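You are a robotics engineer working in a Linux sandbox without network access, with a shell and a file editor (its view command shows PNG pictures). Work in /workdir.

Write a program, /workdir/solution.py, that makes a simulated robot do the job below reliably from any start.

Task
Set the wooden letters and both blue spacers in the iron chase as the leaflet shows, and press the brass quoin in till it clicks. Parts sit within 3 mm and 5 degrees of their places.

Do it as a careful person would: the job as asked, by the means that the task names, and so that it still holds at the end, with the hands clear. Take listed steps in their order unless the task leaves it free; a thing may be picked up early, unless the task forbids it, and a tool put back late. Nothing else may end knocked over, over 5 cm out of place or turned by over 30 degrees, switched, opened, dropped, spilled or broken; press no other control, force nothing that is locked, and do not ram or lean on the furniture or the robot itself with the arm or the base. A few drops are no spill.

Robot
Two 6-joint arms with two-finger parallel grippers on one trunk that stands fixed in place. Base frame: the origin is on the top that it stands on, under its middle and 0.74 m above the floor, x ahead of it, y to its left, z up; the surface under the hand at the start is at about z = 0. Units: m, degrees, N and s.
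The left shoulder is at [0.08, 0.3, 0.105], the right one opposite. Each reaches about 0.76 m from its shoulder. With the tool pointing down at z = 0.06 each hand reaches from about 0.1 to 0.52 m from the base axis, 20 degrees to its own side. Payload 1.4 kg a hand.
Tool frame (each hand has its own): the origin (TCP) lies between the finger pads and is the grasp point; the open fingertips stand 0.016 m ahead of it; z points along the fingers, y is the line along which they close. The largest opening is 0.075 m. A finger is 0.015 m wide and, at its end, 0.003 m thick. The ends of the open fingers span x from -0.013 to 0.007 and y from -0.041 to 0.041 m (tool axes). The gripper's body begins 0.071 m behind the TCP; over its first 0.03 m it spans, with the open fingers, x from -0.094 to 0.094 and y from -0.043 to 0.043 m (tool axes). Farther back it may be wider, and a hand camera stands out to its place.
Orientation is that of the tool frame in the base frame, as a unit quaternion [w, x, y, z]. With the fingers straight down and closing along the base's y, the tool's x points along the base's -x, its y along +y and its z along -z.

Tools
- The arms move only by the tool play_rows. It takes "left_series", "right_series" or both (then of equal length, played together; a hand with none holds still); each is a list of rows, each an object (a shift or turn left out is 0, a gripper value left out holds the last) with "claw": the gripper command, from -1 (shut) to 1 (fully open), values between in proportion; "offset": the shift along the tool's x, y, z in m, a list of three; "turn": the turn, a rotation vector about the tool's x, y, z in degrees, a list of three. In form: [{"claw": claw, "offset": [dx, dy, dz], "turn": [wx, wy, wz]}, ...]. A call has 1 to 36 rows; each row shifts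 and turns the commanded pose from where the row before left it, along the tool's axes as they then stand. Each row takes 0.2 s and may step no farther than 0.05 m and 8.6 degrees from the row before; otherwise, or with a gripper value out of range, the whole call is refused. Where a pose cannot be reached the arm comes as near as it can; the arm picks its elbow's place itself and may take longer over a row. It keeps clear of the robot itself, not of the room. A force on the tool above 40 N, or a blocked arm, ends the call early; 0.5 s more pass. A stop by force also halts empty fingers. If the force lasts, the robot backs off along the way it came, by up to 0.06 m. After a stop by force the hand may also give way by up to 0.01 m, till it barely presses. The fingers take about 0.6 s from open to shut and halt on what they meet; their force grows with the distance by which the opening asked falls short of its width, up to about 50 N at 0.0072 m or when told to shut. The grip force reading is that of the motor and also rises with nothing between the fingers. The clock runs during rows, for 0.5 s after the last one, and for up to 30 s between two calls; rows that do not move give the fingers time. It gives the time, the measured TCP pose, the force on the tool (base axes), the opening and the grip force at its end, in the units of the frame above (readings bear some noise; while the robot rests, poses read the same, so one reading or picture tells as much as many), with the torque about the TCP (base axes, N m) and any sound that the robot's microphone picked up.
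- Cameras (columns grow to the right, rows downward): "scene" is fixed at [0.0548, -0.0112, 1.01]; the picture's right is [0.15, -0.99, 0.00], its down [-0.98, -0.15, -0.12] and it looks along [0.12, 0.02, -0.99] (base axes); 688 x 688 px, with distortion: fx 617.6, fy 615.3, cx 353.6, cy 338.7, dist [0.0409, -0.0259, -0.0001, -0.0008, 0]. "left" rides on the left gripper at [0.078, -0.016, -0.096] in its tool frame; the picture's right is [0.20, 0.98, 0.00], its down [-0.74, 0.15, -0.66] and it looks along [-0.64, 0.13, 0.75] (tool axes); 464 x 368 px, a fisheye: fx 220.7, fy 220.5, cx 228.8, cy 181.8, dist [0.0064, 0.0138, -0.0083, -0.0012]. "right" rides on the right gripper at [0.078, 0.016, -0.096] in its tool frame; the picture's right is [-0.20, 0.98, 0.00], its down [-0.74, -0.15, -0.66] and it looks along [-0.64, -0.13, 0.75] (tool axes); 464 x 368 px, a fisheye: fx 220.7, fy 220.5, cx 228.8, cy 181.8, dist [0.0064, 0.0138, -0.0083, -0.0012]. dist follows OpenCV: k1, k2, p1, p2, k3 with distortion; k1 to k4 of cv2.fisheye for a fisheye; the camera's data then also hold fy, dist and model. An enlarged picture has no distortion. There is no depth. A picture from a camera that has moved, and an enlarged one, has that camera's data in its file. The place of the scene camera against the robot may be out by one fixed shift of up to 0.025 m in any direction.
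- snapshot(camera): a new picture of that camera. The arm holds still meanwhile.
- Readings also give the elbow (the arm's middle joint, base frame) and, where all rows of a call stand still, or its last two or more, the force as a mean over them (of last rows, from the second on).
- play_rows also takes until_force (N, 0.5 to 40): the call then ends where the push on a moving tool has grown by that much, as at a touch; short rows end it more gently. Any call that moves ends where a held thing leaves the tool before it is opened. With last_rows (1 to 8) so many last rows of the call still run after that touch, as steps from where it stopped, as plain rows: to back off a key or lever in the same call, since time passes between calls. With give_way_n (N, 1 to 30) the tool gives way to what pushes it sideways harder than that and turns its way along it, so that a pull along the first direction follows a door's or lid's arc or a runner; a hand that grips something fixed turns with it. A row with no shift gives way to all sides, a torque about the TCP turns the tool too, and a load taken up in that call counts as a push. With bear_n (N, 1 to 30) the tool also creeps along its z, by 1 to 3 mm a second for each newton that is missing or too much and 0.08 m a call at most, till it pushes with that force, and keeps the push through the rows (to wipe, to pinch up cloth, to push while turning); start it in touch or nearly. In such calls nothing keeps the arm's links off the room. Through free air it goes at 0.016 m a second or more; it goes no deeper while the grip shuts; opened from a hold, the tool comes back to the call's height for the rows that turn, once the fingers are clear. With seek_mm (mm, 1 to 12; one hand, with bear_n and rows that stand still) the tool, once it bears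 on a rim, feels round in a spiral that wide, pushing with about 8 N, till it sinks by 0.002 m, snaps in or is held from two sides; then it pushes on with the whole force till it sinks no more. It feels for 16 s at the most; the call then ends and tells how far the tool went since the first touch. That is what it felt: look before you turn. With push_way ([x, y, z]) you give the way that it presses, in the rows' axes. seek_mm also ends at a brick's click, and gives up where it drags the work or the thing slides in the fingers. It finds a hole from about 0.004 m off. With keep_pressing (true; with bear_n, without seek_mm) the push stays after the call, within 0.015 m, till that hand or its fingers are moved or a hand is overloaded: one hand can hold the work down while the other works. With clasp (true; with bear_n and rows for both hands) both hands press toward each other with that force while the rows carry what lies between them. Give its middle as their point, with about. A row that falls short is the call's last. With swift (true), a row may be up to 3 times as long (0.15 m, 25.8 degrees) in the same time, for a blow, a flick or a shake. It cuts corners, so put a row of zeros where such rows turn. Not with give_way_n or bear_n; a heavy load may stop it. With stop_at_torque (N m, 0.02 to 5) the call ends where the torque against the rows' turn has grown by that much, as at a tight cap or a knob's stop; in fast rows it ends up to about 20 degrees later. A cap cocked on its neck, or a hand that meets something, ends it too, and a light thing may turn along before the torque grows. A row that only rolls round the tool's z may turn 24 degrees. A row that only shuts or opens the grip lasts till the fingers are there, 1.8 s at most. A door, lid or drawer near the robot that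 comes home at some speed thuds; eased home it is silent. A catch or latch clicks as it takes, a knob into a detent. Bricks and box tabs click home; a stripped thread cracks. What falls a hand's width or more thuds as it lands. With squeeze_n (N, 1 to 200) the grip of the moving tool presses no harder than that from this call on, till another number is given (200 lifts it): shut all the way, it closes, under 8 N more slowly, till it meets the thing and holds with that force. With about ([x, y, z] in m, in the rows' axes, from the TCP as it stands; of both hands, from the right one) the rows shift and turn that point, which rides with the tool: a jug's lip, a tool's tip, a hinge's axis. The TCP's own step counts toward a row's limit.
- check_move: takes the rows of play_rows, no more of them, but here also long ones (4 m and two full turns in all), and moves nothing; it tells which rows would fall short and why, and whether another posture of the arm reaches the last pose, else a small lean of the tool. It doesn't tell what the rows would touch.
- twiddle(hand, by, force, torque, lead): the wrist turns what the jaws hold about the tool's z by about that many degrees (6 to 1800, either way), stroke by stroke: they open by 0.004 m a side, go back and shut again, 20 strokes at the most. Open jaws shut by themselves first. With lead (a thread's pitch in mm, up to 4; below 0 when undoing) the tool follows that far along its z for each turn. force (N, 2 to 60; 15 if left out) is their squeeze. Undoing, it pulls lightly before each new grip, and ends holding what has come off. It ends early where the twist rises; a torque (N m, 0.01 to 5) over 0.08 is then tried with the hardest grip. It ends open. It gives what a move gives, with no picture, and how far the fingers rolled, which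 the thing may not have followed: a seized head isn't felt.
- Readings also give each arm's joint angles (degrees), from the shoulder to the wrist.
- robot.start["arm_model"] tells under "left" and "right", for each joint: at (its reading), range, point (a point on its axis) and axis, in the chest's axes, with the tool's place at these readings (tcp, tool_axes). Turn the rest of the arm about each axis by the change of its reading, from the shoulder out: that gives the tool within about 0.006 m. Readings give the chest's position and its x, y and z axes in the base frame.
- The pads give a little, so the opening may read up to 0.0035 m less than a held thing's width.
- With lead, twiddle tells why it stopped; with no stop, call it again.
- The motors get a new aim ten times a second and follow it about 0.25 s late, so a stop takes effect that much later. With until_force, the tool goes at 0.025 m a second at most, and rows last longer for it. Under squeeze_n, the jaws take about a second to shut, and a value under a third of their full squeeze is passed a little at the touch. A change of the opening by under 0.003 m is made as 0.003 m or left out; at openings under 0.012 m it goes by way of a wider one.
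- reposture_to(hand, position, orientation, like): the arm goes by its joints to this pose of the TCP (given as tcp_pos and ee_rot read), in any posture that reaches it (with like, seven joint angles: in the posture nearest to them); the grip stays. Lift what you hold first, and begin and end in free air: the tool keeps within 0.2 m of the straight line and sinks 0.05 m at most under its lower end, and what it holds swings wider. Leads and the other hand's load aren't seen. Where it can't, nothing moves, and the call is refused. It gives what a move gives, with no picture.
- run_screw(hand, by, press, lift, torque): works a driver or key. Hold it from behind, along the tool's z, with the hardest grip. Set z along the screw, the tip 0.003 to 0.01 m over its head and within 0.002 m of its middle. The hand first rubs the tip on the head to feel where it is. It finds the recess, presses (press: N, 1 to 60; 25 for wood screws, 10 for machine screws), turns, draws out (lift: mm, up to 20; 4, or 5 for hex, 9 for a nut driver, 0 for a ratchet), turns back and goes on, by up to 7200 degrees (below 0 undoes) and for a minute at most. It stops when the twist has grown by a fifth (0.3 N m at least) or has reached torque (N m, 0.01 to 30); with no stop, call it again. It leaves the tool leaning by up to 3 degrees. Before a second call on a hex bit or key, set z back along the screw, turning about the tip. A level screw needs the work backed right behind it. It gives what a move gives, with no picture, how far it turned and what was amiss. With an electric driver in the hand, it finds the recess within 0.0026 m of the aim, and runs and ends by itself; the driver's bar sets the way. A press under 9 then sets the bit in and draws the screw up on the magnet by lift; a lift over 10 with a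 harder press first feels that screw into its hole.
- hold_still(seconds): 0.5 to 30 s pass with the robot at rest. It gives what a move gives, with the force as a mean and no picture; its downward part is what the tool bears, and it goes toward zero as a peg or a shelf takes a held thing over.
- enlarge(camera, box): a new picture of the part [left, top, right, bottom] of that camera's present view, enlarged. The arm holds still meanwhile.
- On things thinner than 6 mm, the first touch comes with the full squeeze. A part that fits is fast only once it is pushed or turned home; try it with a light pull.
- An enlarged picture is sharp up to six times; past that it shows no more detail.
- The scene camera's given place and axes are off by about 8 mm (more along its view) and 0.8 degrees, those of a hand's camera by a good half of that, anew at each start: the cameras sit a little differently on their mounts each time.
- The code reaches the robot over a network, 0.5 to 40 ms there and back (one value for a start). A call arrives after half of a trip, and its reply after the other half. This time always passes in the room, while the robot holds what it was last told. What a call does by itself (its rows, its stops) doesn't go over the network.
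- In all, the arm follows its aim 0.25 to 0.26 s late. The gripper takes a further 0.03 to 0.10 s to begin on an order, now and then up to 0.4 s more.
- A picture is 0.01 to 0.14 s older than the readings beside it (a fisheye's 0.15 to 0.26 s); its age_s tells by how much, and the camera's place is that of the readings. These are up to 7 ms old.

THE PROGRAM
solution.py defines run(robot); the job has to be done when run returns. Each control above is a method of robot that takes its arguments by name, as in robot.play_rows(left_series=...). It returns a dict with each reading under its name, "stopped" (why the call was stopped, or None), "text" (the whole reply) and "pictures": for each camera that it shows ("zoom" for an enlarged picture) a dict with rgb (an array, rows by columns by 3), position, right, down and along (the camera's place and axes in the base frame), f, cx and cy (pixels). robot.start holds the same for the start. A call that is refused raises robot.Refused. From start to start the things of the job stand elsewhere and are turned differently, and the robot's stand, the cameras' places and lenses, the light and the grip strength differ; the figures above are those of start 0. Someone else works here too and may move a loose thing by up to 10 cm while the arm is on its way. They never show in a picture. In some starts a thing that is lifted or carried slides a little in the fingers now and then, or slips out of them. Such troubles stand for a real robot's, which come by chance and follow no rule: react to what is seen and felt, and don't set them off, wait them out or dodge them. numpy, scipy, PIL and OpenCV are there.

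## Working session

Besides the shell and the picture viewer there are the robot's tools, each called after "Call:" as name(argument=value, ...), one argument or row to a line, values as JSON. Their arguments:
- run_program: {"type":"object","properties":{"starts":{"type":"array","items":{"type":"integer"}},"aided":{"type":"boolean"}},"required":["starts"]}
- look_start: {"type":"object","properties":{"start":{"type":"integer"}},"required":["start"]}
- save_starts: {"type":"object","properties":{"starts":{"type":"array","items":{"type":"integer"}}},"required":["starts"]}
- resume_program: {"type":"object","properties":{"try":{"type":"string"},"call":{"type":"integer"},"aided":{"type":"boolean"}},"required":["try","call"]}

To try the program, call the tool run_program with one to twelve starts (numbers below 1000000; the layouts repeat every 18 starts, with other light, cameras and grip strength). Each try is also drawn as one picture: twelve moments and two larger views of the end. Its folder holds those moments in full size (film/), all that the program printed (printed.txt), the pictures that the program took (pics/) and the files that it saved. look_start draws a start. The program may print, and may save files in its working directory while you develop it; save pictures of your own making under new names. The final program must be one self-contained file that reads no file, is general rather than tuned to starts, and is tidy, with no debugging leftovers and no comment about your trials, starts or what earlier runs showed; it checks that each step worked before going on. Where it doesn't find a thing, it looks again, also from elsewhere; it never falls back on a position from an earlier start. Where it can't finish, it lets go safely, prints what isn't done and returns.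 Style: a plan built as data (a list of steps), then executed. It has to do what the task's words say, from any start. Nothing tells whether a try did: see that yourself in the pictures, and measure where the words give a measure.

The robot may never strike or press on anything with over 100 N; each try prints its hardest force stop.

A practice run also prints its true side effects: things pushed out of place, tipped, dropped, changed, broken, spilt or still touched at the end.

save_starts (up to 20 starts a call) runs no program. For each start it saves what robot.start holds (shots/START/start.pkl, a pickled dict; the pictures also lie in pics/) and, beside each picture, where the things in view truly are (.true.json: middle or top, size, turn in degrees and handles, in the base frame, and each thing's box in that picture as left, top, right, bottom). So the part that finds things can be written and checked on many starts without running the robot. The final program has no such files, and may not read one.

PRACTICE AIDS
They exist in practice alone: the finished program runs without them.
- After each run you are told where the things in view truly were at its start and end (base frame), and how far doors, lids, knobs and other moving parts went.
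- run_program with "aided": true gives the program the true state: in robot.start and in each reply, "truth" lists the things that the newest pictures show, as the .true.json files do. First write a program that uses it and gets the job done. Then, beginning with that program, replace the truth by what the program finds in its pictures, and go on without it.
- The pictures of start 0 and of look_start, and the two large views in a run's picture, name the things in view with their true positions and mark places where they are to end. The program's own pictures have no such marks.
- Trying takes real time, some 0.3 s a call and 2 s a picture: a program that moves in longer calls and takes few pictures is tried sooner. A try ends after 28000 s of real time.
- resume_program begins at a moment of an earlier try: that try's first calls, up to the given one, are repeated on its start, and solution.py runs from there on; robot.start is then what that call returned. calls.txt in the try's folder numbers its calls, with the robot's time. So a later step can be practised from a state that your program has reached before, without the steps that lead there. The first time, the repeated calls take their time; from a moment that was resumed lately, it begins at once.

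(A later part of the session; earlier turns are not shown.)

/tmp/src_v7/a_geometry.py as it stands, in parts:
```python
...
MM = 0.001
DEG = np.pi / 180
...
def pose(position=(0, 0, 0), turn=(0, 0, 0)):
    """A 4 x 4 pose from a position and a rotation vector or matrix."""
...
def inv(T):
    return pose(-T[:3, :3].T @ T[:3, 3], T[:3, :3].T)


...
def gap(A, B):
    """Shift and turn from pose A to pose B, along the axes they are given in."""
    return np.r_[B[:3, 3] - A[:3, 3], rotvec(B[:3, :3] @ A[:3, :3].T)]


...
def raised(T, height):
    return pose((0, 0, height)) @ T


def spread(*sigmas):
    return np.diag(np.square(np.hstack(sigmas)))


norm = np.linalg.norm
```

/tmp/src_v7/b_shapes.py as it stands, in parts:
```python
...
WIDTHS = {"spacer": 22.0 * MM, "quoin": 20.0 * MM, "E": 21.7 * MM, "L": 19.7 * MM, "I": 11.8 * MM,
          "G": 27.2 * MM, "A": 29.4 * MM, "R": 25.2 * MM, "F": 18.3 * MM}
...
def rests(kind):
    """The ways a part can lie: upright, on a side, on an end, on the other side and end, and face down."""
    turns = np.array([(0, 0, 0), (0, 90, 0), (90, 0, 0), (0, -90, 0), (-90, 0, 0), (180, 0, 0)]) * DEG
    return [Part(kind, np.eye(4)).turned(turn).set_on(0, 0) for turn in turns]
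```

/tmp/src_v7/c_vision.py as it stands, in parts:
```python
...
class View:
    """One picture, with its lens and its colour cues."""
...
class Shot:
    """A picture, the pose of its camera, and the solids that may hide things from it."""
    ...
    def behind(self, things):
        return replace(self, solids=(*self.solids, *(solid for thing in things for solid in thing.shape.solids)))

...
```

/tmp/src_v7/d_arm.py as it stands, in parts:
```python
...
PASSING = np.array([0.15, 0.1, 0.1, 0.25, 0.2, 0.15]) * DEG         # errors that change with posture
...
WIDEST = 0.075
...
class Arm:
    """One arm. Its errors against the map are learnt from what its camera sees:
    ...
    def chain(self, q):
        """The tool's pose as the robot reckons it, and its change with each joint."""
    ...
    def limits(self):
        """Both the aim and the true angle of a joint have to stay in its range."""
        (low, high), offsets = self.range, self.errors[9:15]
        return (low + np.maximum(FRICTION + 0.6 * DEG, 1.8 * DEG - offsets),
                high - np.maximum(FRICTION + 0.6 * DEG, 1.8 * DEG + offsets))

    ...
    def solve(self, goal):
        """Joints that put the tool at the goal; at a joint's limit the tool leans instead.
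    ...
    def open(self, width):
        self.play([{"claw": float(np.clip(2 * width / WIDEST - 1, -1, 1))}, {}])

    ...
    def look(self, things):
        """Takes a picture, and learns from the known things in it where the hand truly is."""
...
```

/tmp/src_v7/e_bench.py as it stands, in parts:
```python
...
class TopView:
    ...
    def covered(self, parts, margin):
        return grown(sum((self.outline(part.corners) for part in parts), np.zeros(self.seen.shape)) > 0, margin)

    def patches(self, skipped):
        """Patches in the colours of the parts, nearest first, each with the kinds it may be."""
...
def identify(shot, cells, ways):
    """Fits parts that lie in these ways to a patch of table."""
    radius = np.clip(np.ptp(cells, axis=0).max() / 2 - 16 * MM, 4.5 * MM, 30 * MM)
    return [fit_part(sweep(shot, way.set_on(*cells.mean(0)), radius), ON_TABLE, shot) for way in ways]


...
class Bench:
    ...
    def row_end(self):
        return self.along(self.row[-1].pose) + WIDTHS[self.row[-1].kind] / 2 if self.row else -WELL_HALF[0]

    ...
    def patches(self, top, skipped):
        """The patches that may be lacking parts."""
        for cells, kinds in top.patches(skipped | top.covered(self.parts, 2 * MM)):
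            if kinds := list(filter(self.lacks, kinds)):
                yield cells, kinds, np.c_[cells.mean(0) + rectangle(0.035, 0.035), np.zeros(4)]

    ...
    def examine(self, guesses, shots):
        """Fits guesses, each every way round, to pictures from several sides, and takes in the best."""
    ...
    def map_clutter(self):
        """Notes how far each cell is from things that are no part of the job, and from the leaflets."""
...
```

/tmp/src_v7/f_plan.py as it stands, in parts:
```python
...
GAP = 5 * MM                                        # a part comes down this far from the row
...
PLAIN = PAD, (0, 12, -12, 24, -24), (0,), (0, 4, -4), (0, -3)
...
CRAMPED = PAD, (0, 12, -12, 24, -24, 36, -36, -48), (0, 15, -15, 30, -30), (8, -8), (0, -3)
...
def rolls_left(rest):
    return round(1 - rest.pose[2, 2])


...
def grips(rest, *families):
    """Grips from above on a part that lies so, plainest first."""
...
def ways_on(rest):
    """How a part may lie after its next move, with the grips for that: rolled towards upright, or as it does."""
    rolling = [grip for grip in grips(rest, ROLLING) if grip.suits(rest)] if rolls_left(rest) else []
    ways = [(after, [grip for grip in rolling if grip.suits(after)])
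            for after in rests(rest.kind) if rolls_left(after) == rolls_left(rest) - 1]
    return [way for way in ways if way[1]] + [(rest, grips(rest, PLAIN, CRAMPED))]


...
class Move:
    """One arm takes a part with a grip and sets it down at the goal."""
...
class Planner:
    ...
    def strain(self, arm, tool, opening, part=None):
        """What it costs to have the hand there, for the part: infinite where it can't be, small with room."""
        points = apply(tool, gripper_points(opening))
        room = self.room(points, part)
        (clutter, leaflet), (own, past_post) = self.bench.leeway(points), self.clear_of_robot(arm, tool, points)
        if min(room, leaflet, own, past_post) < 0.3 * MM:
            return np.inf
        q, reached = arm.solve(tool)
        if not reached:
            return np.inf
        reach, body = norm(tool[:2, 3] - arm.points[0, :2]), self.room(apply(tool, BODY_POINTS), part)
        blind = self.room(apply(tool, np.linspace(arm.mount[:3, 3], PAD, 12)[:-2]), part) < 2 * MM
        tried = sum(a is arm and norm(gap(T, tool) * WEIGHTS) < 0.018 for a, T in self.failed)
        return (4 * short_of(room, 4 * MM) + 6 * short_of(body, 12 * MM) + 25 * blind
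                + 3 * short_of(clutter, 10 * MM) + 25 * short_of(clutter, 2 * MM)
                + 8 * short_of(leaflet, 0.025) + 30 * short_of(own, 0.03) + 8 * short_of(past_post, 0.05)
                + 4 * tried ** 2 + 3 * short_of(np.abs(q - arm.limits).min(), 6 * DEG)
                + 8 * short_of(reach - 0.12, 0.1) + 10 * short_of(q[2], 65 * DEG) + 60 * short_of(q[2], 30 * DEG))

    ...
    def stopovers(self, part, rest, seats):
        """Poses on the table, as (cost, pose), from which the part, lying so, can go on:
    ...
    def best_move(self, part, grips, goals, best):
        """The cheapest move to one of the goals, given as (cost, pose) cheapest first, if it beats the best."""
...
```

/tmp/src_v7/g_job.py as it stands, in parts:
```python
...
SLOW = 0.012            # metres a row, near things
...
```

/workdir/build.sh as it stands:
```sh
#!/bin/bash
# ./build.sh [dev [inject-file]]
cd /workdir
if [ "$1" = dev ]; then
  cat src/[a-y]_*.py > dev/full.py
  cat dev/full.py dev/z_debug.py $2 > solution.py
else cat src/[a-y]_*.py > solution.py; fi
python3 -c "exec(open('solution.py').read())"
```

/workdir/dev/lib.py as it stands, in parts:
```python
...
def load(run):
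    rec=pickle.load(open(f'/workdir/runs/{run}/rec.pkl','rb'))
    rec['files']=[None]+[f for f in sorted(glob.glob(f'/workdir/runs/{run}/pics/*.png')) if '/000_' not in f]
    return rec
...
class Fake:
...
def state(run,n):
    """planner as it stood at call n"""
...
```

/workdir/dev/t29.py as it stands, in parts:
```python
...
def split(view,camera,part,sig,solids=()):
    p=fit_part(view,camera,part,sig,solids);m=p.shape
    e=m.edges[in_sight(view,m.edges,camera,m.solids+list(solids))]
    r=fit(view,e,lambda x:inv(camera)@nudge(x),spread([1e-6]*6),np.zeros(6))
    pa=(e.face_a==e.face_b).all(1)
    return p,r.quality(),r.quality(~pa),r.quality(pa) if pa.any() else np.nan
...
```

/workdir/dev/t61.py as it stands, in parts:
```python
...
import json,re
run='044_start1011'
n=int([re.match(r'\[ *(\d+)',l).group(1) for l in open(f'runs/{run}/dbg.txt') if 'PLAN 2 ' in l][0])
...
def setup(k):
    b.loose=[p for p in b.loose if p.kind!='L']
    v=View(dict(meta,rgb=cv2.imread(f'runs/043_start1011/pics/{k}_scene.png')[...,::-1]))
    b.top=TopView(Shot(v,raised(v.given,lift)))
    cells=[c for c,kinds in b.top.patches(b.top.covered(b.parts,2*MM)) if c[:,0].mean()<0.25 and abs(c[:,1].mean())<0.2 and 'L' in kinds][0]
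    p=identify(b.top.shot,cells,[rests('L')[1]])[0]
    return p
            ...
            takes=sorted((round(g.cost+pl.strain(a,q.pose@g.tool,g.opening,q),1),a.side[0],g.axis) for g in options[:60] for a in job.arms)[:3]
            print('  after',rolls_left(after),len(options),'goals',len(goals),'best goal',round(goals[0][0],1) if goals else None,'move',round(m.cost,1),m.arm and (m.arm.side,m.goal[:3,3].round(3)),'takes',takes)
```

```bash
cd /workdir && cat > dev/t73.py <<'EOF'
exec(open('dev/lib.py').read())
for run,n in ('041_start100',494),('034_start46',377):
    job=state(run,n);pl=job.planner;b=job.bench
    p=[p for p in b.loose if p.kind=='quoin'][0]
    out=[]
    for g in grips(rests('quoin')[0],PLAIN,CRAMPED):
        for a in job.arms:
            T=p.pose@g.tool;s=pl.strain(a,T,g.opening,p)
            if s<np.inf: out.append((round(s+g.cost,1),round(g.cost,1),a.side,g.axis,round((g.opening-g.span)*500),round(np.degrees(np.arccos(-T[2,2]))),[(a.solve(raised(T,h*MM))[0][2:4]/DEG).round().tolist() for h in (0,16,45)]))
    print(run,(job.arms[0].limits[0]/DEG).round(),(job.arms[0].limits[1]/DEG).round())
    for o in sorted(out)[:14]:print(o)
    print([o for o in sorted(out) if o[2]=='right'][:2])
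EOF
python3 dev/t73.py
```

```text
041_start100 [-146.  -86.    4.  -85.    5. -113.] [171. 116. 173.  87. 177. 117.]
(np.float64(8.1), 1.2, 'left', np.int64(0), 3, 12, [[30.0, 78.0], [16.0, 87.0], [17.0, 87.0]])
(np.float64(8.6), 3.7, 'left', np.int64(0), 3, 24, [[61.0, 53.0], [58.0, 57.0], [51.0, 63.0]])
(np.float64(9.2), 0.6, 'left', np.int64(0), 6, 12, [[30.0, 78.0], [16.0, 87.0], [17.0, 87.0]])
(np.float64(9.6), 3.7, 'left', np.int64(1), 3, 24, [[53.0, 64.0], [49.0, 68.0], [39.0, 76.0]])
(np.float64(9.8), 3.1, 'left', np.int64(0), 6, 24, [[61.0, 53.0], [58.0, 57.0], [51.0, 63.0]])
(np.float64(10.3), 2.9, 'left', np.int64(0), 3, 24, [[63.0, 52.0], [60.0, 56.0], [53.0, 63.0]])
(np.float64(10.4), 3.0, 'left', np.int64(0), 3, 12, [[28.0, 79.0], [11.0, 87.0], [17.0, 87.0]])
(np.float64(10.4), 5.5, 'left', np.int64(0), 3, 24, [[61.0, 54.0], [57.0, 57.0], [50.0, 64.0]])
(np.float64(10.4), 5.5, 'left', np.int64(1), 3, 24, [[52.0, 65.0], [48.0, 69.0], [38.0, 77.0]])
(np.float64(10.5), 2.9, 'left', np.int64(1), 3, 24, [[52.0, 65.0], [48.0, 69.0], [38.0, 77.0]])
(np.float64(10.5), 3.1, 'left', np.int64(1), 6, 24, [[53.0, 64.0], [49.0, 68.0], [39.0, 76.0]])
(np.float64(10.7), 2.0, 'left', np.int64(0), 3, 12, [[24.0, 81.0], [4.0, 87.0], [16.0, 87.0]])
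(np.float64(10.7), 2.0, 'left', np.int64(0), 3, 12, [[34.0, 76.0], [26.0, 82.0], [19.0, 87.0]])
(np.float64(11.3), 4.9, 'left', np.int64(1), 6, 24, [[52.0, 65.0], [48.0, 69.0], [38.0, 77.0]])
[(np.float64(11.9), 1.4, 'right', np.int64(0), 6, 12, [[146.0, 57.0], [143.0, 62.0], [138.0, 69.0]]), (np.float64(12.1), 0.6, 'right', np.int64(0), 6, 12, [[146.0, 57.0], [144.0, 62.0], [138.0, 69.0]])]
034_start46 [-146.  -86.    4.  -86.    5. -113.] [171. 116. 173.  87. 177. 117.]
(np.float64(7.0), 1.2, 'left', np.int64(0), 3, 12, [[31.0, 77.0], [18.0, 85.0], [17.0, 87.0]])
(np.float64(7.5), 3.7, 'left', np.int64(0), 3, 24, [[62.0, 53.0], [59.0, 56.0], [52.0, 63.0]])
(np.float64(7.9), 0.6, 'left', np.int64(0), 6, 12, [[31.0, 77.0], [18.0, 85.0], [17.0, 87.0]])
(np.float64(8.4), 2.0, 'left', np.int64(0), 3, 12, [[26.0, 80.0], [6.0, 87.0], [16.0, 87.0]])
(np.float64(8.6), 3.1, 'left', np.int64(0), 6, 24, [[62.0, 53.0], [59.0, 56.0], [52.0, 63.0]])
(np.float64(8.7), 1.4, 'right', np.int64(0), 6, 12, [[146.0, 57.0], [143.0, 62.0], [137.0, 69.0]])
(np.float64(8.9), 1.4, 'left', np.int64(0), 6, 12, [[26.0, 80.0], [6.0, 87.0], [16.0, 87.0]])
(np.float64(9.0), 2.9, 'left', np.int64(0), 3, 24, [[64.0, 52.0], [60.0, 55.0], [53.0, 62.0]])
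(np.float64(9.0), 3.0, 'left', np.int64(0), 3, 12, [[30.0, 78.0], [16.0, 87.0], [17.0, 87.0]])
(np.float64(9.0), 3.7, 'left', np.int64(1), 3, 24, [[54.0, 64.0], [50.0, 67.0], [40.0, 75.0]])
(np.float64(9.1), 1.2, 'right', np.int64(0), 3, 12, [[146.0, 57.0], [143.0, 62.0], [138.0, 69.0]])
(np.float64(9.3), 2.0, 'left', np.int64(0), 3, 12, [[35.0, 75.0], [27.0, 81.0], [19.0, 87.0]])
(np.float64(9.3), 2.0, 'right', np.int64(0), 3, 12, [[146.0, 57.0], [143.0, 62.0], [137.0, 69.0]])
(np.float64(9.3), 5.5, 'left', np.int64(0), 3, 24, [[61.0, 53.0], [58.0, 57.0], [51.0, 64.0]])
[(np.float64(8.7), 1.4, 'right', np.int64(0), 6, 12, [[146.0, 57.0], [143.0, 62.0], [137.0, 69.0]]), (np.float64(9.1), 1.2, 'right', np.int64(0), 3, 12, [[146.0, 57.0], [143.0, 62.0], [138.0, 69.0]])]
```

```bash
cd /workdir && cat > dev/t74.py <<'EOF'
exec(open('dev/lib.py').read())
arm=Arm(Fake(0),'left');R=[];import collections;C=collections.Counter()
for d in sorted(glob.glob('runs/0[34]*/rec.pkl')):
    if int(d[5:8])<34:continue
    rec=pickle.load(open(d,'rb'))
    for g in rec['glides']:
        if g['pace'] and g['pace'][0]==SLOW and not (len(g['pace'])>1 and g['pace'][1]):
            A,B=arm.chain(g['q'])[0],arm.chain(g['motors'])[0]
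            R.append((g['q'][2]/DEG,norm(gap(A,B)[[0,1]])*1000,gap(A,B)[2]*1000))
            if g['q'][2]<42*DEG:C[int(d.split('start')[1].split('/')[0])%18]+=1
R=np.array(R);print(C)
for lo,hi in (0,20),(20,25),(25,30),(30,35),(35,40),(40,45),(45,50),(50,60),(60,70),(70,90),(90,130),(130,180):
    S=R[(R[:,0]>=lo)&(R[:,0]<hi)]
    if len(S):print(lo,hi,len(S),'rms xy,z',np.sqrt((S[:,1:]**2).mean(0)),'max',np.abs(S[:,1:]).max(0))
EOF
python3 dev/t74.py
```

```text
Counter({10: 11, 1: 5, 9: 3, 5: 1})
0 20 8 rms xy,z [7.58 8.2 ] max [10.23 17.11]
20 25 1 rms xy,z [2.79 8.92] max [2.79 8.92]
25 30 3 rms xy,z [1.01 5.11] max [1.5 7.5]
35 40 4 rms xy,z [2.36 3.26] max [2.93 5.11]
40 45 25 rms xy,z [1.76 2.63] max [3.23 6.  ]
45 50 30 rms xy,z [1.58 2.08] max [3.2  5.44]
50 60 71 rms xy,z [1.54 2.57] max [3.06 8.53]
60 70 159 rms xy,z [1.74 2.96] max [ 4.68 15.16]
70 90 540 rms xy,z [1.77 1.55] max [5.91 5.64]
90 130 1421 rms xy,z [1.41 1.11] max [3.83 6.34]
130 180 282 rms xy,z [1.42 1.31] max [4.08 6.62]
```

```bash
cd /workdir && sed -i 's/+ 60 \* short_of(q\[2\], 30 \* DEG))/+ 100 * short_of(q[2], 45 * DEG))/' src/f_plan.py && grep -n "short_of(q\[2\]" src/f_plan.py | awk '{print length($0), $0}'; cat dev/t62.py; ./build.sh dev
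```

```text
119 130:                + 8 * short_of(reach - 0.12, 0.1) + 10 * short_of(q[2], 65 * DEG) + 100 * short_of(q[2], 45 * DEG))
src=open('/workdir/dev/t61.py').read().split("if __name__")[0];exec(src)
fs=sorted(glob.glob('runs/043_start1011/pics/*.png'),key=lambda f:int(f.split('/')[-1].split('_')[0]))
names=[f.split('/')[-1][:-4] for f in fs]
rec=load(run)
arms={a.side:a for a in job.arms}
for a in job.arms:
    l=[l for l in rec['looks'] if l['side']==a.side and l['n']<=n][-1];a.cov0=l['cov0'];a.e0=a.errors.copy();a.meta=l['meta']
    a.mount0=inv(a.read)@View(job.robot.start['pictures'][a.side]).given
def pic2(name,meta):
    m=json.load(open(f'runs/043_start1011/pics/{name}.json'))
    return dict(meta,**{k:m[k] for k in('position','right','down','along','f','cx','cy')},rgb=cv2.imread(f'runs/043_start1011/pics/{name}.png')[...,::-1])
class R:
    def snapshot(s,camera):return {'pictures':{camera:s.p}}
exams=[]
for k in [x for x in names if x.endswith('scene') and 160<int(x.split('_')[0])<1200]:
    i=names.index(k);setup(k.split('_')[0])
    z=View(pic2(names[i+3],rec['zooms'][-1]['meta']));zs=Shot(z,raised(z.given,lift)).behind(b.things)
    cells=[c for c,kinds in b.top.patches(b.top.covered(b.parts,2*MM)) if c[:,0].mean()<0.25 and abs(c[:,1].mean())<0.2 and 'L' in kinds][0]
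    guesses=identify(zs,cells,rests('L')[:3]);shots=[zs]
    for nm in names[i+4:i+7+(k.split('_')[0] in('166','251','324','388','460','511','1168'))]:
        a=arms[nm.split('_')[1]];a.robot=R();a.robot.p=pic2(nm,a.meta);a.opening=WIDEST
        a.errors=np.zeros(21);a.links=a.solve(View(a.robot.p).given@inv(a.mount0))[0];a.errors=a.e0.copy();a.cov=a.cov0+spread(np.zeros(3),np.zeros(3),[3*MM]*3,np.zeros(6),PASSING*3)
        shots.append(a.look(b.things).behind(b.things))
    exams.append((k,guesses,shots))
pickle.dump([(k,[(g.kind,g.pose,g.match,g.paint) for g in gs],[(s.view.picture,s.camera,s.solids) for s in ss]) for k,gs,ss in exams],open('/tmp/ex1011.pkl','wb'))
```

Call:
run_program(
  starts=[1018,100,1009,1013],
  aided=true,
)

```text
start 1018: the program ran to its end; ended at 800 s after 566 calls; force stops 0; side effects: none; picture: runs/051_start1018/film.png
truly, at the start (base frame, m): blue spacer middle [0.312, 0.128, 0.01], turned -25.0 degrees; letter e block middle [0.109, -0.062, 0.012], turned -56.0 degrees; letter l block middle [0.374, -0.214, 0.012], turned -173.0 degrees; letter i block middle [0.216, -0.201, 0.012], turned 148.0 degrees; letter g block middle [0.374, 0.215, 0.012], turned -51.0 degrees; letter a block middle [0.177, 0.15, 0.012], turned 10.0 degrees; letter r block middle [0.354, -0.071, 0.012], turned 154.0 degrees; letter f block middle [0.176, -0.081, 0.012], turned -155.0 degrees; blue spacer middle [0.282, -0.025, 0.01], turned 109.0 degrees; spring quoin middle [0.165, -0.201, 0.01], turned -134.0 degrees; paper fence middle [0.377, 0.31, 0.008], turned -90.0 degrees; bearing cap middle [0.392, 0.37, 0.008], turned -93.0 degrees; thumb nut middle [0.292, 0.305, 0.008], turned -90.0 degrees; bearing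 block middle [0.298, 0.37, 0.018], turned -88.0 degrees; bearing cap middle [0.392, 0.43, 0.008], turned -93.0 degrees; bearing block middle [0.298, 0.43, 0.018], turned -88.0 degrees
truly, at the end (base frame, m): blue spacer middle [0.227, 0.078, 0.016], turned -90.0 degrees; letter e block middle [0.227, 0.056, 0.018], turned -90.0 degrees; letter l block middle [0.227, 0.036, 0.018], turned -90.0 degrees; letter i block middle [0.227, 0.02, 0.018], turned 90.0 degrees; letter g block middle [0.227, 0.0, 0.018], turned -90.0 degrees; letter a block middle [0.227, -0.028, 0.018], turned -90.0 degrees; letter r block middle [0.227, -0.055, 0.018], turned -90.0 degrees; letter f block middle [0.227, -0.076, 0.018], turned -90.0 degrees; blue spacer middle [0.227, -0.096, 0.016], turned 90.0 degrees; spring quoin middle [0.227, -0.119, 0.016], turned 90.0 degrees
set the E in place 2: the E is not where it was
Done.

start 100: the program ran to its end; ended at 870 s after 611 calls; force stops 0; side effects: none; picture: runs/051_start100/film.png
truly, at the start (base frame, m): blue spacer middle [0.312, 0.128, 0.01], turned -25.0 degrees; letter e block middle [0.109, -0.062, 0.012], turned -56.0 degrees; letter l block middle [0.374, -0.214, 0.012], turned -173.0 degrees; letter i block middle [0.216, -0.201, 0.012], turned 148.0 degrees; letter g block middle [0.374, 0.215, 0.012], turned -51.0 degrees; letter a block middle [0.177, 0.15, 0.012], turned 10.0 degrees; letter r block middle [0.354, -0.071, 0.012], turned 154.0 degrees; letter f block middle [0.176, -0.081, 0.012], turned -155.0 degrees; blue spacer middle [0.282, -0.025, 0.01], turned 109.0 degrees; spring quoin middle [0.165, -0.201, 0.01], turned -134.0 degrees; paper fence middle [0.377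, 0.31, 0.008], turned -90.0 degrees; bearing cap middle [0.392, 0.37, 0.008], turned -93.0 degrees; thumb nut middle [0.292, 0.305, 0.008], turned -90.0 degrees; bearing block middle [0.298, 0.37, 0.018], turned -88.0 degrees; bearing cap middle [0.392, 0.43, 0.008], turned -93.0 degrees; bearing block middle [0.298, 0.43, 0.018], turned -88.0 degrees
truly, at the end (base frame, m): blue spacer middle [0.227, 0.078, 0.016], turned -90.0 degrees; letter e block middle [0.227, 0.056, 0.018], turned -90.0 degrees; letter l block middle [0.227, 0.036, 0.018], turned -90.0 degrees; letter i block middle [0.227, 0.02, 0.018], turned 90.0 degrees; letter g block middle [0.227, 0.0, 0.018], turned -90.0 degrees; letter a block middle [0.227, -0.028, 0.018], turned -90.0 degrees; letter r block middle [0.227, -0.055, 0.018], turned -90.0 degrees; letter f block middle [0.227, -0.076, 0.018], turned -90.0 degrees; blue spacer middle [0.227, -0.096, 0.016], turned 90.0 degrees; spring quoin middle [0.227, -0.119, 0.016], turned -91.0 degrees
set the E in place 2: the left arm stopped: stopped in row 8 (left hand): the held thing left the tool; the commanded pose is now the measured one
set the quoin in place 10: the left arm stopped: stopped in row 7 (left hand): the held thing left the tool; the commanded pose is now the measured one
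Done.

start 1009: the program ran to its end; ended at 1058 s after 722 calls; force stops 0; side effects: none; picture: runs/051_start1009/film.png
truly, at the start (base frame, m): blue spacer middle [0.387, 0.202, 0.01], turned -156.0 degrees; letter e block middle [0.436, 0.051, 0.012], turned -17.0 degrees; letter l block middle [0.203, -0.013, 0.012], turned 153.0 degrees; letter i block middle [0.302, -0.359, 0.012], turned -42.0 degrees; letter g block middle [0.115, 0.138, 0.012], turned 7.0 degrees; letter a block middle [0.421, -0.087, 0.012], turned -41.0 degrees; letter r block middle [0.414, -0.155, 0.012], turned 147.0 degrees; letter f block middle [0.153, -0.121, 0.012], turned -39.0 degrees; blue spacer middle [0.396, -0.273, 0.01], turned 151.0 degrees; spring quoin middle [0.283, -0.26, 0.01], turned -129.0 degrees; bearing block middle [0.348, 0.32, 0.018], turned -88.0 degrees; paper fence middle [0.427, 0.26, 0.008], turned -90.0 degrees; bearing cap middle [0.442, 0.32, 0.008], turned -93.0 degrees; thumb nut middle [0.342, 0.255, 0.008], turned -90.0 degrees; bearing block middle [0.348, 0.38, 0.018], turned -88.0 degrees; bearing cap middle [0.442, 0.38, 0.008], turned -93.0 degrees
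truly, at the end (base frame, m): blue spacer middle [0.277, -0.146, 0.016], turned 90.0 degrees; letter e block middle [0.277, 0.006, 0.018], turned -90.0 degrees; letter l block middle [0.277, -0.014, 0.018], turned -90.0 degrees; letter i block middle [0.277, -0.03, 0.018], turned 90.0 degrees; letter g block middle [0.277, -0.05, 0.018], turned -90.0 degrees; letter a block middle [0.277, -0.078, 0.018], turned -90.0 degrees; letter r block middle [0.277, -0.105, 0.018], turned -90.0 degrees; letter f block middle [0.277, -0.126, 0.018], turned -90.0 degrees; blue spacer middle [0.277, 0.028, 0.016], turned -90.0 degrees; spring quoin middle [0.277, -0.169, 0.016], turned -90.0 degrees
set the I in place 4: the I is not where it was
set the I in place 4: the I has shifted in the fingers
Done.

start 1013: the program ran to its end; ended at 817 s after 581 calls; force stops 0; side effects: none; picture: runs/051_start1013/film.png
truly, at the start (base frame, m): blue spacer middle [0.135, 0.197, 0.01], turned 162.0 degrees; letter e block middle [0.302, 0.343, 0.012], turned 100.0 degrees; letter l block middle [0.326, -0.164, 0.012], turned 140.0 degrees; letter i block middle [0.348, 0.129, 0.012], turned -50.0 degrees; letter g block middle [0.182, 0.112, 0.012], turned -62.0 degrees; letter a block middle [0.187, 0.195, 0.012], turned 15.0 degrees; letter r block middle [0.159, 0.031, 0.012], turned 92.0 degrees; letter f block middle [0.403, 0.402, 0.012], turned -119.0 degrees; blue spacer middle [0.373, -0.017, 0.01], turned 17.0 degrees; spring quoin middle [0.295, -0.042, 0.01], turned 82.0 degrees; paper fence middle [0.427, 0.46, 0.008], turned -90.0 degrees; thumb nut middle [0.342, 0.455, 0.008], turned -90.0 degrees; leaflet middle [0.583, 0.167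, 0.133], turned -84.0 degrees; thumb nut middle [0.257, 0.455, 0.008], turned -90.0 degrees; bearing block middle [0.348, 0.52, 0.018], turned -88.0 degrees; bearing cap middle [0.442, 0.52, 0.008], turned -93.0 degrees
truly, at the end (base frame, m): blue spacer middle [0.277, 0.054, 0.016], turned -90.0 degrees; letter e block middle [0.277, 0.206, 0.018], turned -90.0 degrees; letter l block middle [0.277, 0.185, 0.018], turned -90.0 degrees; letter i block middle [0.277, 0.17, 0.018], turned -90.0 degrees; letter g block middle [0.277, 0.15, 0.018], turned -90.0 degrees; letter a block middle [0.277, 0.122, 0.018], turned -90.0 degrees; letter r block middle [0.277, 0.095, 0.018], turned -90.0 degrees; letter f block middle [0.277, 0.074, 0.018], turned -90.0 degrees; blue spacer middle [0.277, 0.228, 0.016], turned -90.0 degrees; spring quoin middle [0.277, 0.031, 0.016], turned 90.0 degrees; thumb nut middle [0.257, 0.455, 0.008], turned -90.0 degrees; thumb nut middle [0.342, 0.455, 0.008], turned -90.0 degrees; bearing cap middle [0.442, 0.52, 0.008], turned -93.0 degrees; paper fence middle [0.427, 0.46, 0.008], turned -90.0 degrees
Done.
```

```bash
cd /workdir && for s in 1018 100; do grep -A16 "PLAN 9" runs/051_start$s/dbg.txt | grep -E "PLAN|go |open" | head -7 | cut -c1-170; done; grep -E "PLAN 3|TROUBLE|EXAMINE|UNSEEN" runs/051_start1009/dbg.txt | cut -c1-220; grep -B12 "TROUBLE the I has" runs/051_start1009/dbg.txt | cut -c1-200; sed -e 's/044_start1011/051_start1018/; s/043_start1011/050_start1018/g; s/PLAN 2 /PLAN 9 /' -e "s/'L'/'quoin'/g" -e "s/c\[:,0\].mean()<0.25 and abs(c\[:,1\].mean())<0.2/c[:,0].mean()<0.42 and abs(c[:,1].mean())<0.24/" dev/t61.py > dev/t75.py
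cat > dev/t76.py <<'EOF'
exec(open('/workdir/dev/t75.py').read().split("if __name__")[0])
fs=sorted(glob.glob('runs/050_start1018/pics/*.png'),key=lambda f:int(f.split('/')[-1].split('_')[0]))
names=[f.split('/')[-1][:-4] for f in fs]
rec=load(run);arms={a.side:a for a in job.arms}
for a in job.arms:
    l=[l for l in rec['looks'] if l['side']==a.side and l['n']<=n][-1];a.cov0=l['cov0'];a.e0=a.errors.copy();a.meta=l['meta']
    a.mount0=inv(a.read)@View(job.robot.start['pictures'][a.side]).given;a.falls_short=lambda q:False
def pic2(name,meta):
    m=json.load(open(f'runs/050_start1018/pics/{name}.json'))
    return dict(meta,**{k:m[k] for k in('position','right','down','along','f','cx','cy')},rgb=cv2.imread(f'runs/050_start1018/pics/{name}.png')[...,::-1])
class R:
    def snapshot(s,camera):return {'pictures':{camera:s.p}}
for k,cnt in (563,2),(618,3),(691,4),(743,4),(798,4),(847,4),(912,4),(986,4):
    i=names.index(f'{k}_scene');setup(k)
    z=View(pic2(names[i+3],rec['zooms'][-1]['meta']));zs=Shot(z,raised(z.given,lift)).behind(b.things)
    cells=[c for c,kinds in b.top.patches(b.top.covered(b.parts,2*MM)) if c[:,0].mean()<0.42 and abs(c[:,1].mean())<0.24 and 'quoin' in kinds][0]
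    guesses=identify(zs,cells,rests('quoin')[:3]);shots=[zs]
    for nm in names[i+4:i+4+cnt]:
        a=arms[nm.split('_')[1]];a.robot=R();a.robot.p=pic2(nm,a.meta);a.opening=WIDEST
        a.errors=np.zeros(21);a.links=a.solve(View(a.robot.p).given@inv(a.mount0))[0];a.errors=a.e0.copy();a.cov=a.cov0+spread(np.zeros(3),np.zeros(3),[3*MM]*3,np.zeros(6),PASSING*3)
        shots.append(a.look(b.things).behind(b.things));a.errors=a.e0.copy()
    b.examine(guesses,shots);b.map_clutter();q=b.loose[0]
    print(k,(q.centre*1000).round(),'face',q.pose[:3,2].round(2),round(q.match,2),round(q.paint,2))
    rest=max(rests('quoin'),key=lambda r:r.pose[2,:3]@q.pose[2,:3])
    seats=[raised(s,3*MM) for s in b.seats('quoin',b.row_end()+WIDTHS['quoin']/2+GAP)]
    for after,options in ways_on(rest):
        goals=pl.stopovers(q,after,seats);m=pl.best_move(q,options,goals,Move(np.inf))
        takes=sorted((round(g.cost+pl.strain(a,q.pose@g.tool,g.opening,q),1),a.side[0],g.axis) for g in options[:60] for a in job.arms)[:1]
        print('  after',rolls_left(after),len(options),'goals',len(goals),'best goal',round(goals[0][0],1) if goals else None,'move',round(m.cost,1),m.arm and (m.arm.side,m.goal[:3,3].round(3),m.goal[:3,2].round(1)),'takes',[(float(t[0]),t[1]) for t in takes])
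EOF
python3 dev/t76.py
```

```text
[483 662.6 p183] PLAN 9 quoin stopover left cost 8.87 3.67 w 20 from [ 167.01 -212.      0.  ] 45 to [142. -48.   0.] -90 up [0. 0. 1.] [0. 0. 1.] t 3.6
[484 667.7 p183]   open 26.0 26.0 0.1
[488 680.6 p183]   go l [ 165.74 -210.74   73.  ] miss [-2.39  4.98  0.73  0.53  0.36 -0.6 ] F [-0.3, 6.2, -1.5]
[490 683.0 p184]   go l [ 166.77 -211.84   44.96] miss [-0.88  0.51 -0.66 -0.61 -0.23 -0.2 ] F [-0.2, -2.4, 1.4]
[492 685.3 p185]   go l [ 166.8  -211.89   28.96] miss [-0.68  1.16 -1.24  0.72 -0.09  0.06] F [-0.8, 1.3, -0.2]
[494 686.5 p186]   open 0 19.099999999999998 58.0
[495 688.8 p186]   go l [ 166.24 -211.     73.21] miss [-1.3   1.52 -4.42  0.2   0.   -0.04] F [-0.2, 3.0, -2.6]
[522 722.9 p187] PLAN 9 quoin stopover left cost 8.99 3.67 w 20 from [ 141.75 -213.3     0.  ] 46 to [296. -46.   0.] 0 up [0. 0. 1.] [0. 0. 1.] t 3.3
[523 727.6 p187]   open 26.0 25.8 0.1
[527 740.6 p187]   go l [ 140.47 -212.05   73.  ] miss [-4.92  0.79  0.65  0.23  0.01 -0.28] F [-0.2, 5.8, -1.2]
[529 743.0 p188]   go l [ 140.94 -212.75   44.96] miss [-0.7   1.62 -2.12  0.23  0.29  0.18] F [0.2, -2.1, 1.4]
[531 744.6 p189]   go l [ 140.81 -212.8    44.96] miss [-0.27  1.88 -2.45  0.33  0.46 -0.03] F [-0.9, 0.0, -0.6]
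[533 746.8 p190]   go l [ 140.81 -212.88   28.96] miss [-0.14  1.19 -2.71 -0.02  0.37 -0.06] F [0.0, -2.2, 0.9]
[535 748.4 p191]   go l [ 140.77 -212.91   28.96] miss [ 0.18 -0.09 -0.99 -0.21  0.17 -0.31] F [0.1, 1.2, 0.2]
[178 226.8 p72] PLAN 3 I direct right cost 0.0 0.0 w 36 from [ 301.58 -366.73    0.  ] 138 to [277.66 -42.86   6.  ] -90 up [0. 0. 1.] [0. 0. 1.] t 0.2
[183 235.8 p73] TROUBLE the I is not where it was
[190 242.4 p76] PLAN 3 I direct right cost 0.79 0.56 w 36 from [ 244.93 -387.34    0.  ] 139 to [277.66 -42.86   6.  ] -90 up [0. 0. 1.] [0. 0. 1.] t 0.1
[233 296.0 p94]   UNSEEN [('letter i block', [0.277, -0.048, 0.012], -90.0, 90)]
[253 335.7 p97] EXAMINE 4 [('I', 0.49, -0.45, [-1.0, 0.0, 0.0], 'TRUE err [-0.89 -0.23  3.08] yaw -0.3 tilt 90')]
[253 335.7 p97] PLAN 3 I stopover left cost 32.25 0.6 w 23 from [276.45 -66.84  15.08] 90 to [181.    19.34   5.9 ] 60 up [-1.  0.  0.] [-1.  0.  0.] t 4.9
[272 377.3 p102] TROUBLE the I has shifted in the fingers
[288 401.8 p106]   UNSEEN [('letter i block', [0.188, 0.042, 0.006], -85.0, 90)]
[328 453.3 p110] EXAMINE 5 [('I', 0.79, 0.35, [1.0, 0.0, -0.0], 'TRUE err [ 0.36  0.53 -0.1 ] yaw -0.3 tilt 90')]
[328 453.3 p110] PLAN 3 I stopover right cost 31.52 0.0 w 23 from [187.83  46.68   5.9 ] 95 to [181.    27.34   5.9 ] -120 up [ 1.  0. -0.] [1. 0. 0.] t 4.9
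[356 501.5 p121]   UNSEEN [('letter i block', [0.185, 0.045, 0.006], 60.0, 90)]
[383 561.5 p125] EXAMINE 5 [('I', 0.78, 0.42, [-1.0, 0.0, 0.0], 'TRUE err [ 1.06  1.01 -0.1 ] yaw 0.0 tilt 90')]
[383 561.5 p125] PLAN 3 I stopover left cost 14.35 8.26 w 36 from [180.78  28.92   5.9 ] 60 to [186.  38.   0.] -120 up [-1.  0.  0.] [0. 0. 1.] t 2.4
[432 632.4 p135] PLAN 3 I direct right cost 0.0 0.0 w 36 from [185.48  37.3    0.  ] 59 to [277.66 -42.64   6.  ] 90 up [0. 0. 1.] [0. 0. 1.] t 0.0
[263 368.6 p98]   go l [273.03 -54.9   44.48] miss [-2.74  2.46 -3.21  0.24 -0.24 -0.13] F [0.7, -1.9, 0.2]
[264 368.6 p99]   locate l 0.75 [ 1.19  0.42 -0.2   0.08  0.07  0.23]
[264 368.6 p99]   see I [-0.96  2.58  0.    0.   -0.    0.17]
[265 370.9 p99]   go l [272.04 -52.32  28.48] miss [-1.03 -1.7   0.9  -0.64 -0.23 -0.09] F [1.3, -2.1, 0.7]
[266 370.9 p100]   locate l 0.69 [-0.64  0.29 -0.5   0.11  0.18  0.04]
[266 370.9 p100]   see I [-0.46 -0.78  0.   -0.    0.   -0.55]
[267 372.2 p100]   open 0 21.1 53.9
[268 374.5 p100]   go l [270.08 -53.48  73.  ] miss [-0.6   0.03 -1.59  0.93  0.77 -0.09] F [-1.3, 2.0, -1.7]
[269 374.5 p101]   locate l 0.79 [ 0.73 -0.03  1.01 -0.14 -0.12 -0.01]
[269 374.5 p101]   held I 0.42 slid [ 0.    0.   -5.44  0.    0.    0.  ] in chase [-12.4   -2.86  64.27] [ -0.29 -89.68   0.73] TRUE err [-1.69  0.79  4.34] yaw 0.8 tilt 134
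[271 377.3 p101]   go l [182.72  31.51  73.  ] miss [-0.75 -0.52  0.99 -0.06  0.33  0.19] F [1.5, -2.2, 0.6]
[272 377.3 p102]   locate l 0.85 [-0.81  0.57  0.17  0.16  0.03 -0.11]
[272 377.3 p102] TROUBLE the I has shifted in the fingers
563 [ 181. -197.   10.] face [0.72 0.7  0.  ] 0.8 0.0
  after 0 24 goals 156 best goal 0.3 move 19.2 ('left', array([ 0.33, -0.06,  0.  ]), array([0., 0., 1.])) takes [(16.2, 'l')]
  after 1 1520 goals 22 best goal 22.6 move 25.1 ('left', array([ 0.32, -0.01,  0.01]), array([ 0.5, -0.9,  0. ])) takes [(2.6, 'l')]
618 [ 181. -197.   10.] face [-0.71 -0.7  -0.  ] 0.82 0.0
  after 0 24 goals 156 best goal 0.3 move inf None takes [(inf, 'l')]
  after 1 1520 goals 22 best goal 22.6 move 25.1 ('left', array([ 0.32, -0.01,  0.01]), array([ 0.5, -0.9,  0. ])) takes [(2.6, 'l')]
691 [329. -23.  10.] face [-0.5   0.87 -0.  ] 0.82 0.15
  after 0 24 goals 162 best goal 0.0 move inf None takes [(inf, 'l')]
  after 1 1520 goals 22 best goal 22.1 move 22.1 ('right', array([ 0.32, -0.01,  0.01]), array([ 0.5, -0.9,  0. ])) takes [(0.0, 'l')]
743 [327.  57.  10.] face [ 0.  0. -1.] 0.93 0.0
  after 1 24 goals 21 best goal 22.2 move 34.1 ('right', array([0.33, 0.05, 0.01]), array([0., 1., 0.])) takes [(6.7, 'r')]
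  after 1 36 goals 34 best goal 20.1 move inf None takes [(inf, 'l')]
  after 1 24 goals 21 best goal 22.2 move inf None takes [(10.8, 'l')]
  after 1 36 goals 34 best goal 20.1 move inf None takes [(inf, 'l')]
  after 2 1520 goals 21 best goal 42.2 move 42.2 ('left', array([0.33, 0.02, 0.02]), array([ 0.,  0., -1.])) takes [(0.0, 'l')]
798 [329.  22.  10.] face [ 0.  0. -1.] 0.93 0.0
  after 1 24 goals 19 best goal 22.1 move 34.3 ('right', array([0.33, 0.05, 0.01]), array([0., 1., 0.])) takes [(6.8, 'r')]
  after 1 36 goals 30 best goal 20.0 move inf None takes [(inf, 'l')]
  after 1 24 goals 19 best goal 22.1 move inf None takes [(10.8, 'l')]
  after 1 36 goals 30 best goal 20.0 move inf None takes [(inf, 'l')]
  after 2 1520 goals 19 best goal 42.1 move 42.1 ('left', array([0.33, 0.02, 0.02]), array([ 0.,  0., -1.])) takes [(0.0, 'l')]
847 [344.   4.  10.] face [-0.  0. -1.] 0.9 0.0
  after 1 24 goals 25 best goal 22.3 move inf None takes [(13.1, 'l')]
  after 1 36 goals 40 best goal 20.2 move inf None takes [(inf, 'l')]
  after 1 24 goals 25 best goal 22.3 move 140.3 ('right', array([0.33, 0.07, 0.01]), array([0., 1., 0.])) takes [(115.5, 'r')]
  after 1 36 goals 40 best goal 20.2 move inf None takes [(inf, 'l')]
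  after 2 1520 goals 25 best goal 42.3 move 42.3 ('left', array([ 0.33, -0.03,  0.02]), array([ 0.,  0., -1.])) takes [(0.0, 'l')]
912 [328. -33.  10.] face [ 0.  0. -1.] 0.88 0.0
  after 1 24 goals 20 best goal 22.1 move 33.7 ('right', array([ 0.32, -0.07,  0.01]), array([0.5, 0.9, 0. ])) takes [(6.7, 'r')]
  after 1 36 goals 36 best goal 20.0 move inf None takes [(inf, 'l')]
  after 1 24 goals 20 best goal 22.1 move inf None takes [(inf, 'l')]
  after 1 36 goals 36 best goal 20.0 move inf None takes [(inf, 'l')]
  after 2 1520 goals 20 best goal 42.1 move 42.1 ('left', array([ 0.33, -0.02,  0.02]), array([ 0.,  0., -1.])) takes [(0.0, 'l')]
986 [328. -61.  10.] face [0.49 0.87 0.  ] 0.76 -0.17
  after 0 24 goals 164 best goal 0.1 move 9.2 ('left', array([ 0.33, -0.02,  0.  ]), array([0., 0., 1.])) takes [(7.0, 'l')]
  after 1 1520 goals 22 best goal 22.2 move 22.2 ('right', array([ 0.32, -0.01,  0.01]), array([ 0.5, -0.9,  0. ])) takes [(0.0, 'l')]
```

```bash
cd /workdir && diff -r src /tmp/src_v7; ./build.sh && md5sum solution.py /tmp/final_v7.py && wc -l solution.py && diff solution.py /tmp/final_v7.py; python3 -c "import ast;ast.parse(open('solution.py').read())"; awk 'length>120' solution.py | wc -l
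```

```text
diff -r src/f_plan.py /tmp/src_v7/f_plan.py
130c130
<                 + 8 * short_of(reach - 0.12, 0.1) + 10 * short_of(q[2], 65 * DEG) + 100 * short_of(q[2], 45 * DEG))
---
>                 + 8 * short_of(reach - 0.12, 0.1) + 10 * short_of(q[2], 65 * DEG) + 60 * short_of(q[2], 30 * DEG))
f35b381bbf8f705bce0615e3b9ebbf25  solution.py
92175d40936b5c3f05d4a4f5e82d18b1  /tmp/final_v7.py
1768 solution.py
1265c1265
<                 + 8 * short_of(reach - 0.12, 0.1) + 10 * short_of(q[2], 65 * DEG) + 100 * short_of(q[2], 45 * DEG))
---
>                 + 8 * short_of(reach - 0.12, 0.1) + 10 * short_of(q[2], 65 * DEG) + 60 * short_of(q[2], 30 * DEG))
0
```

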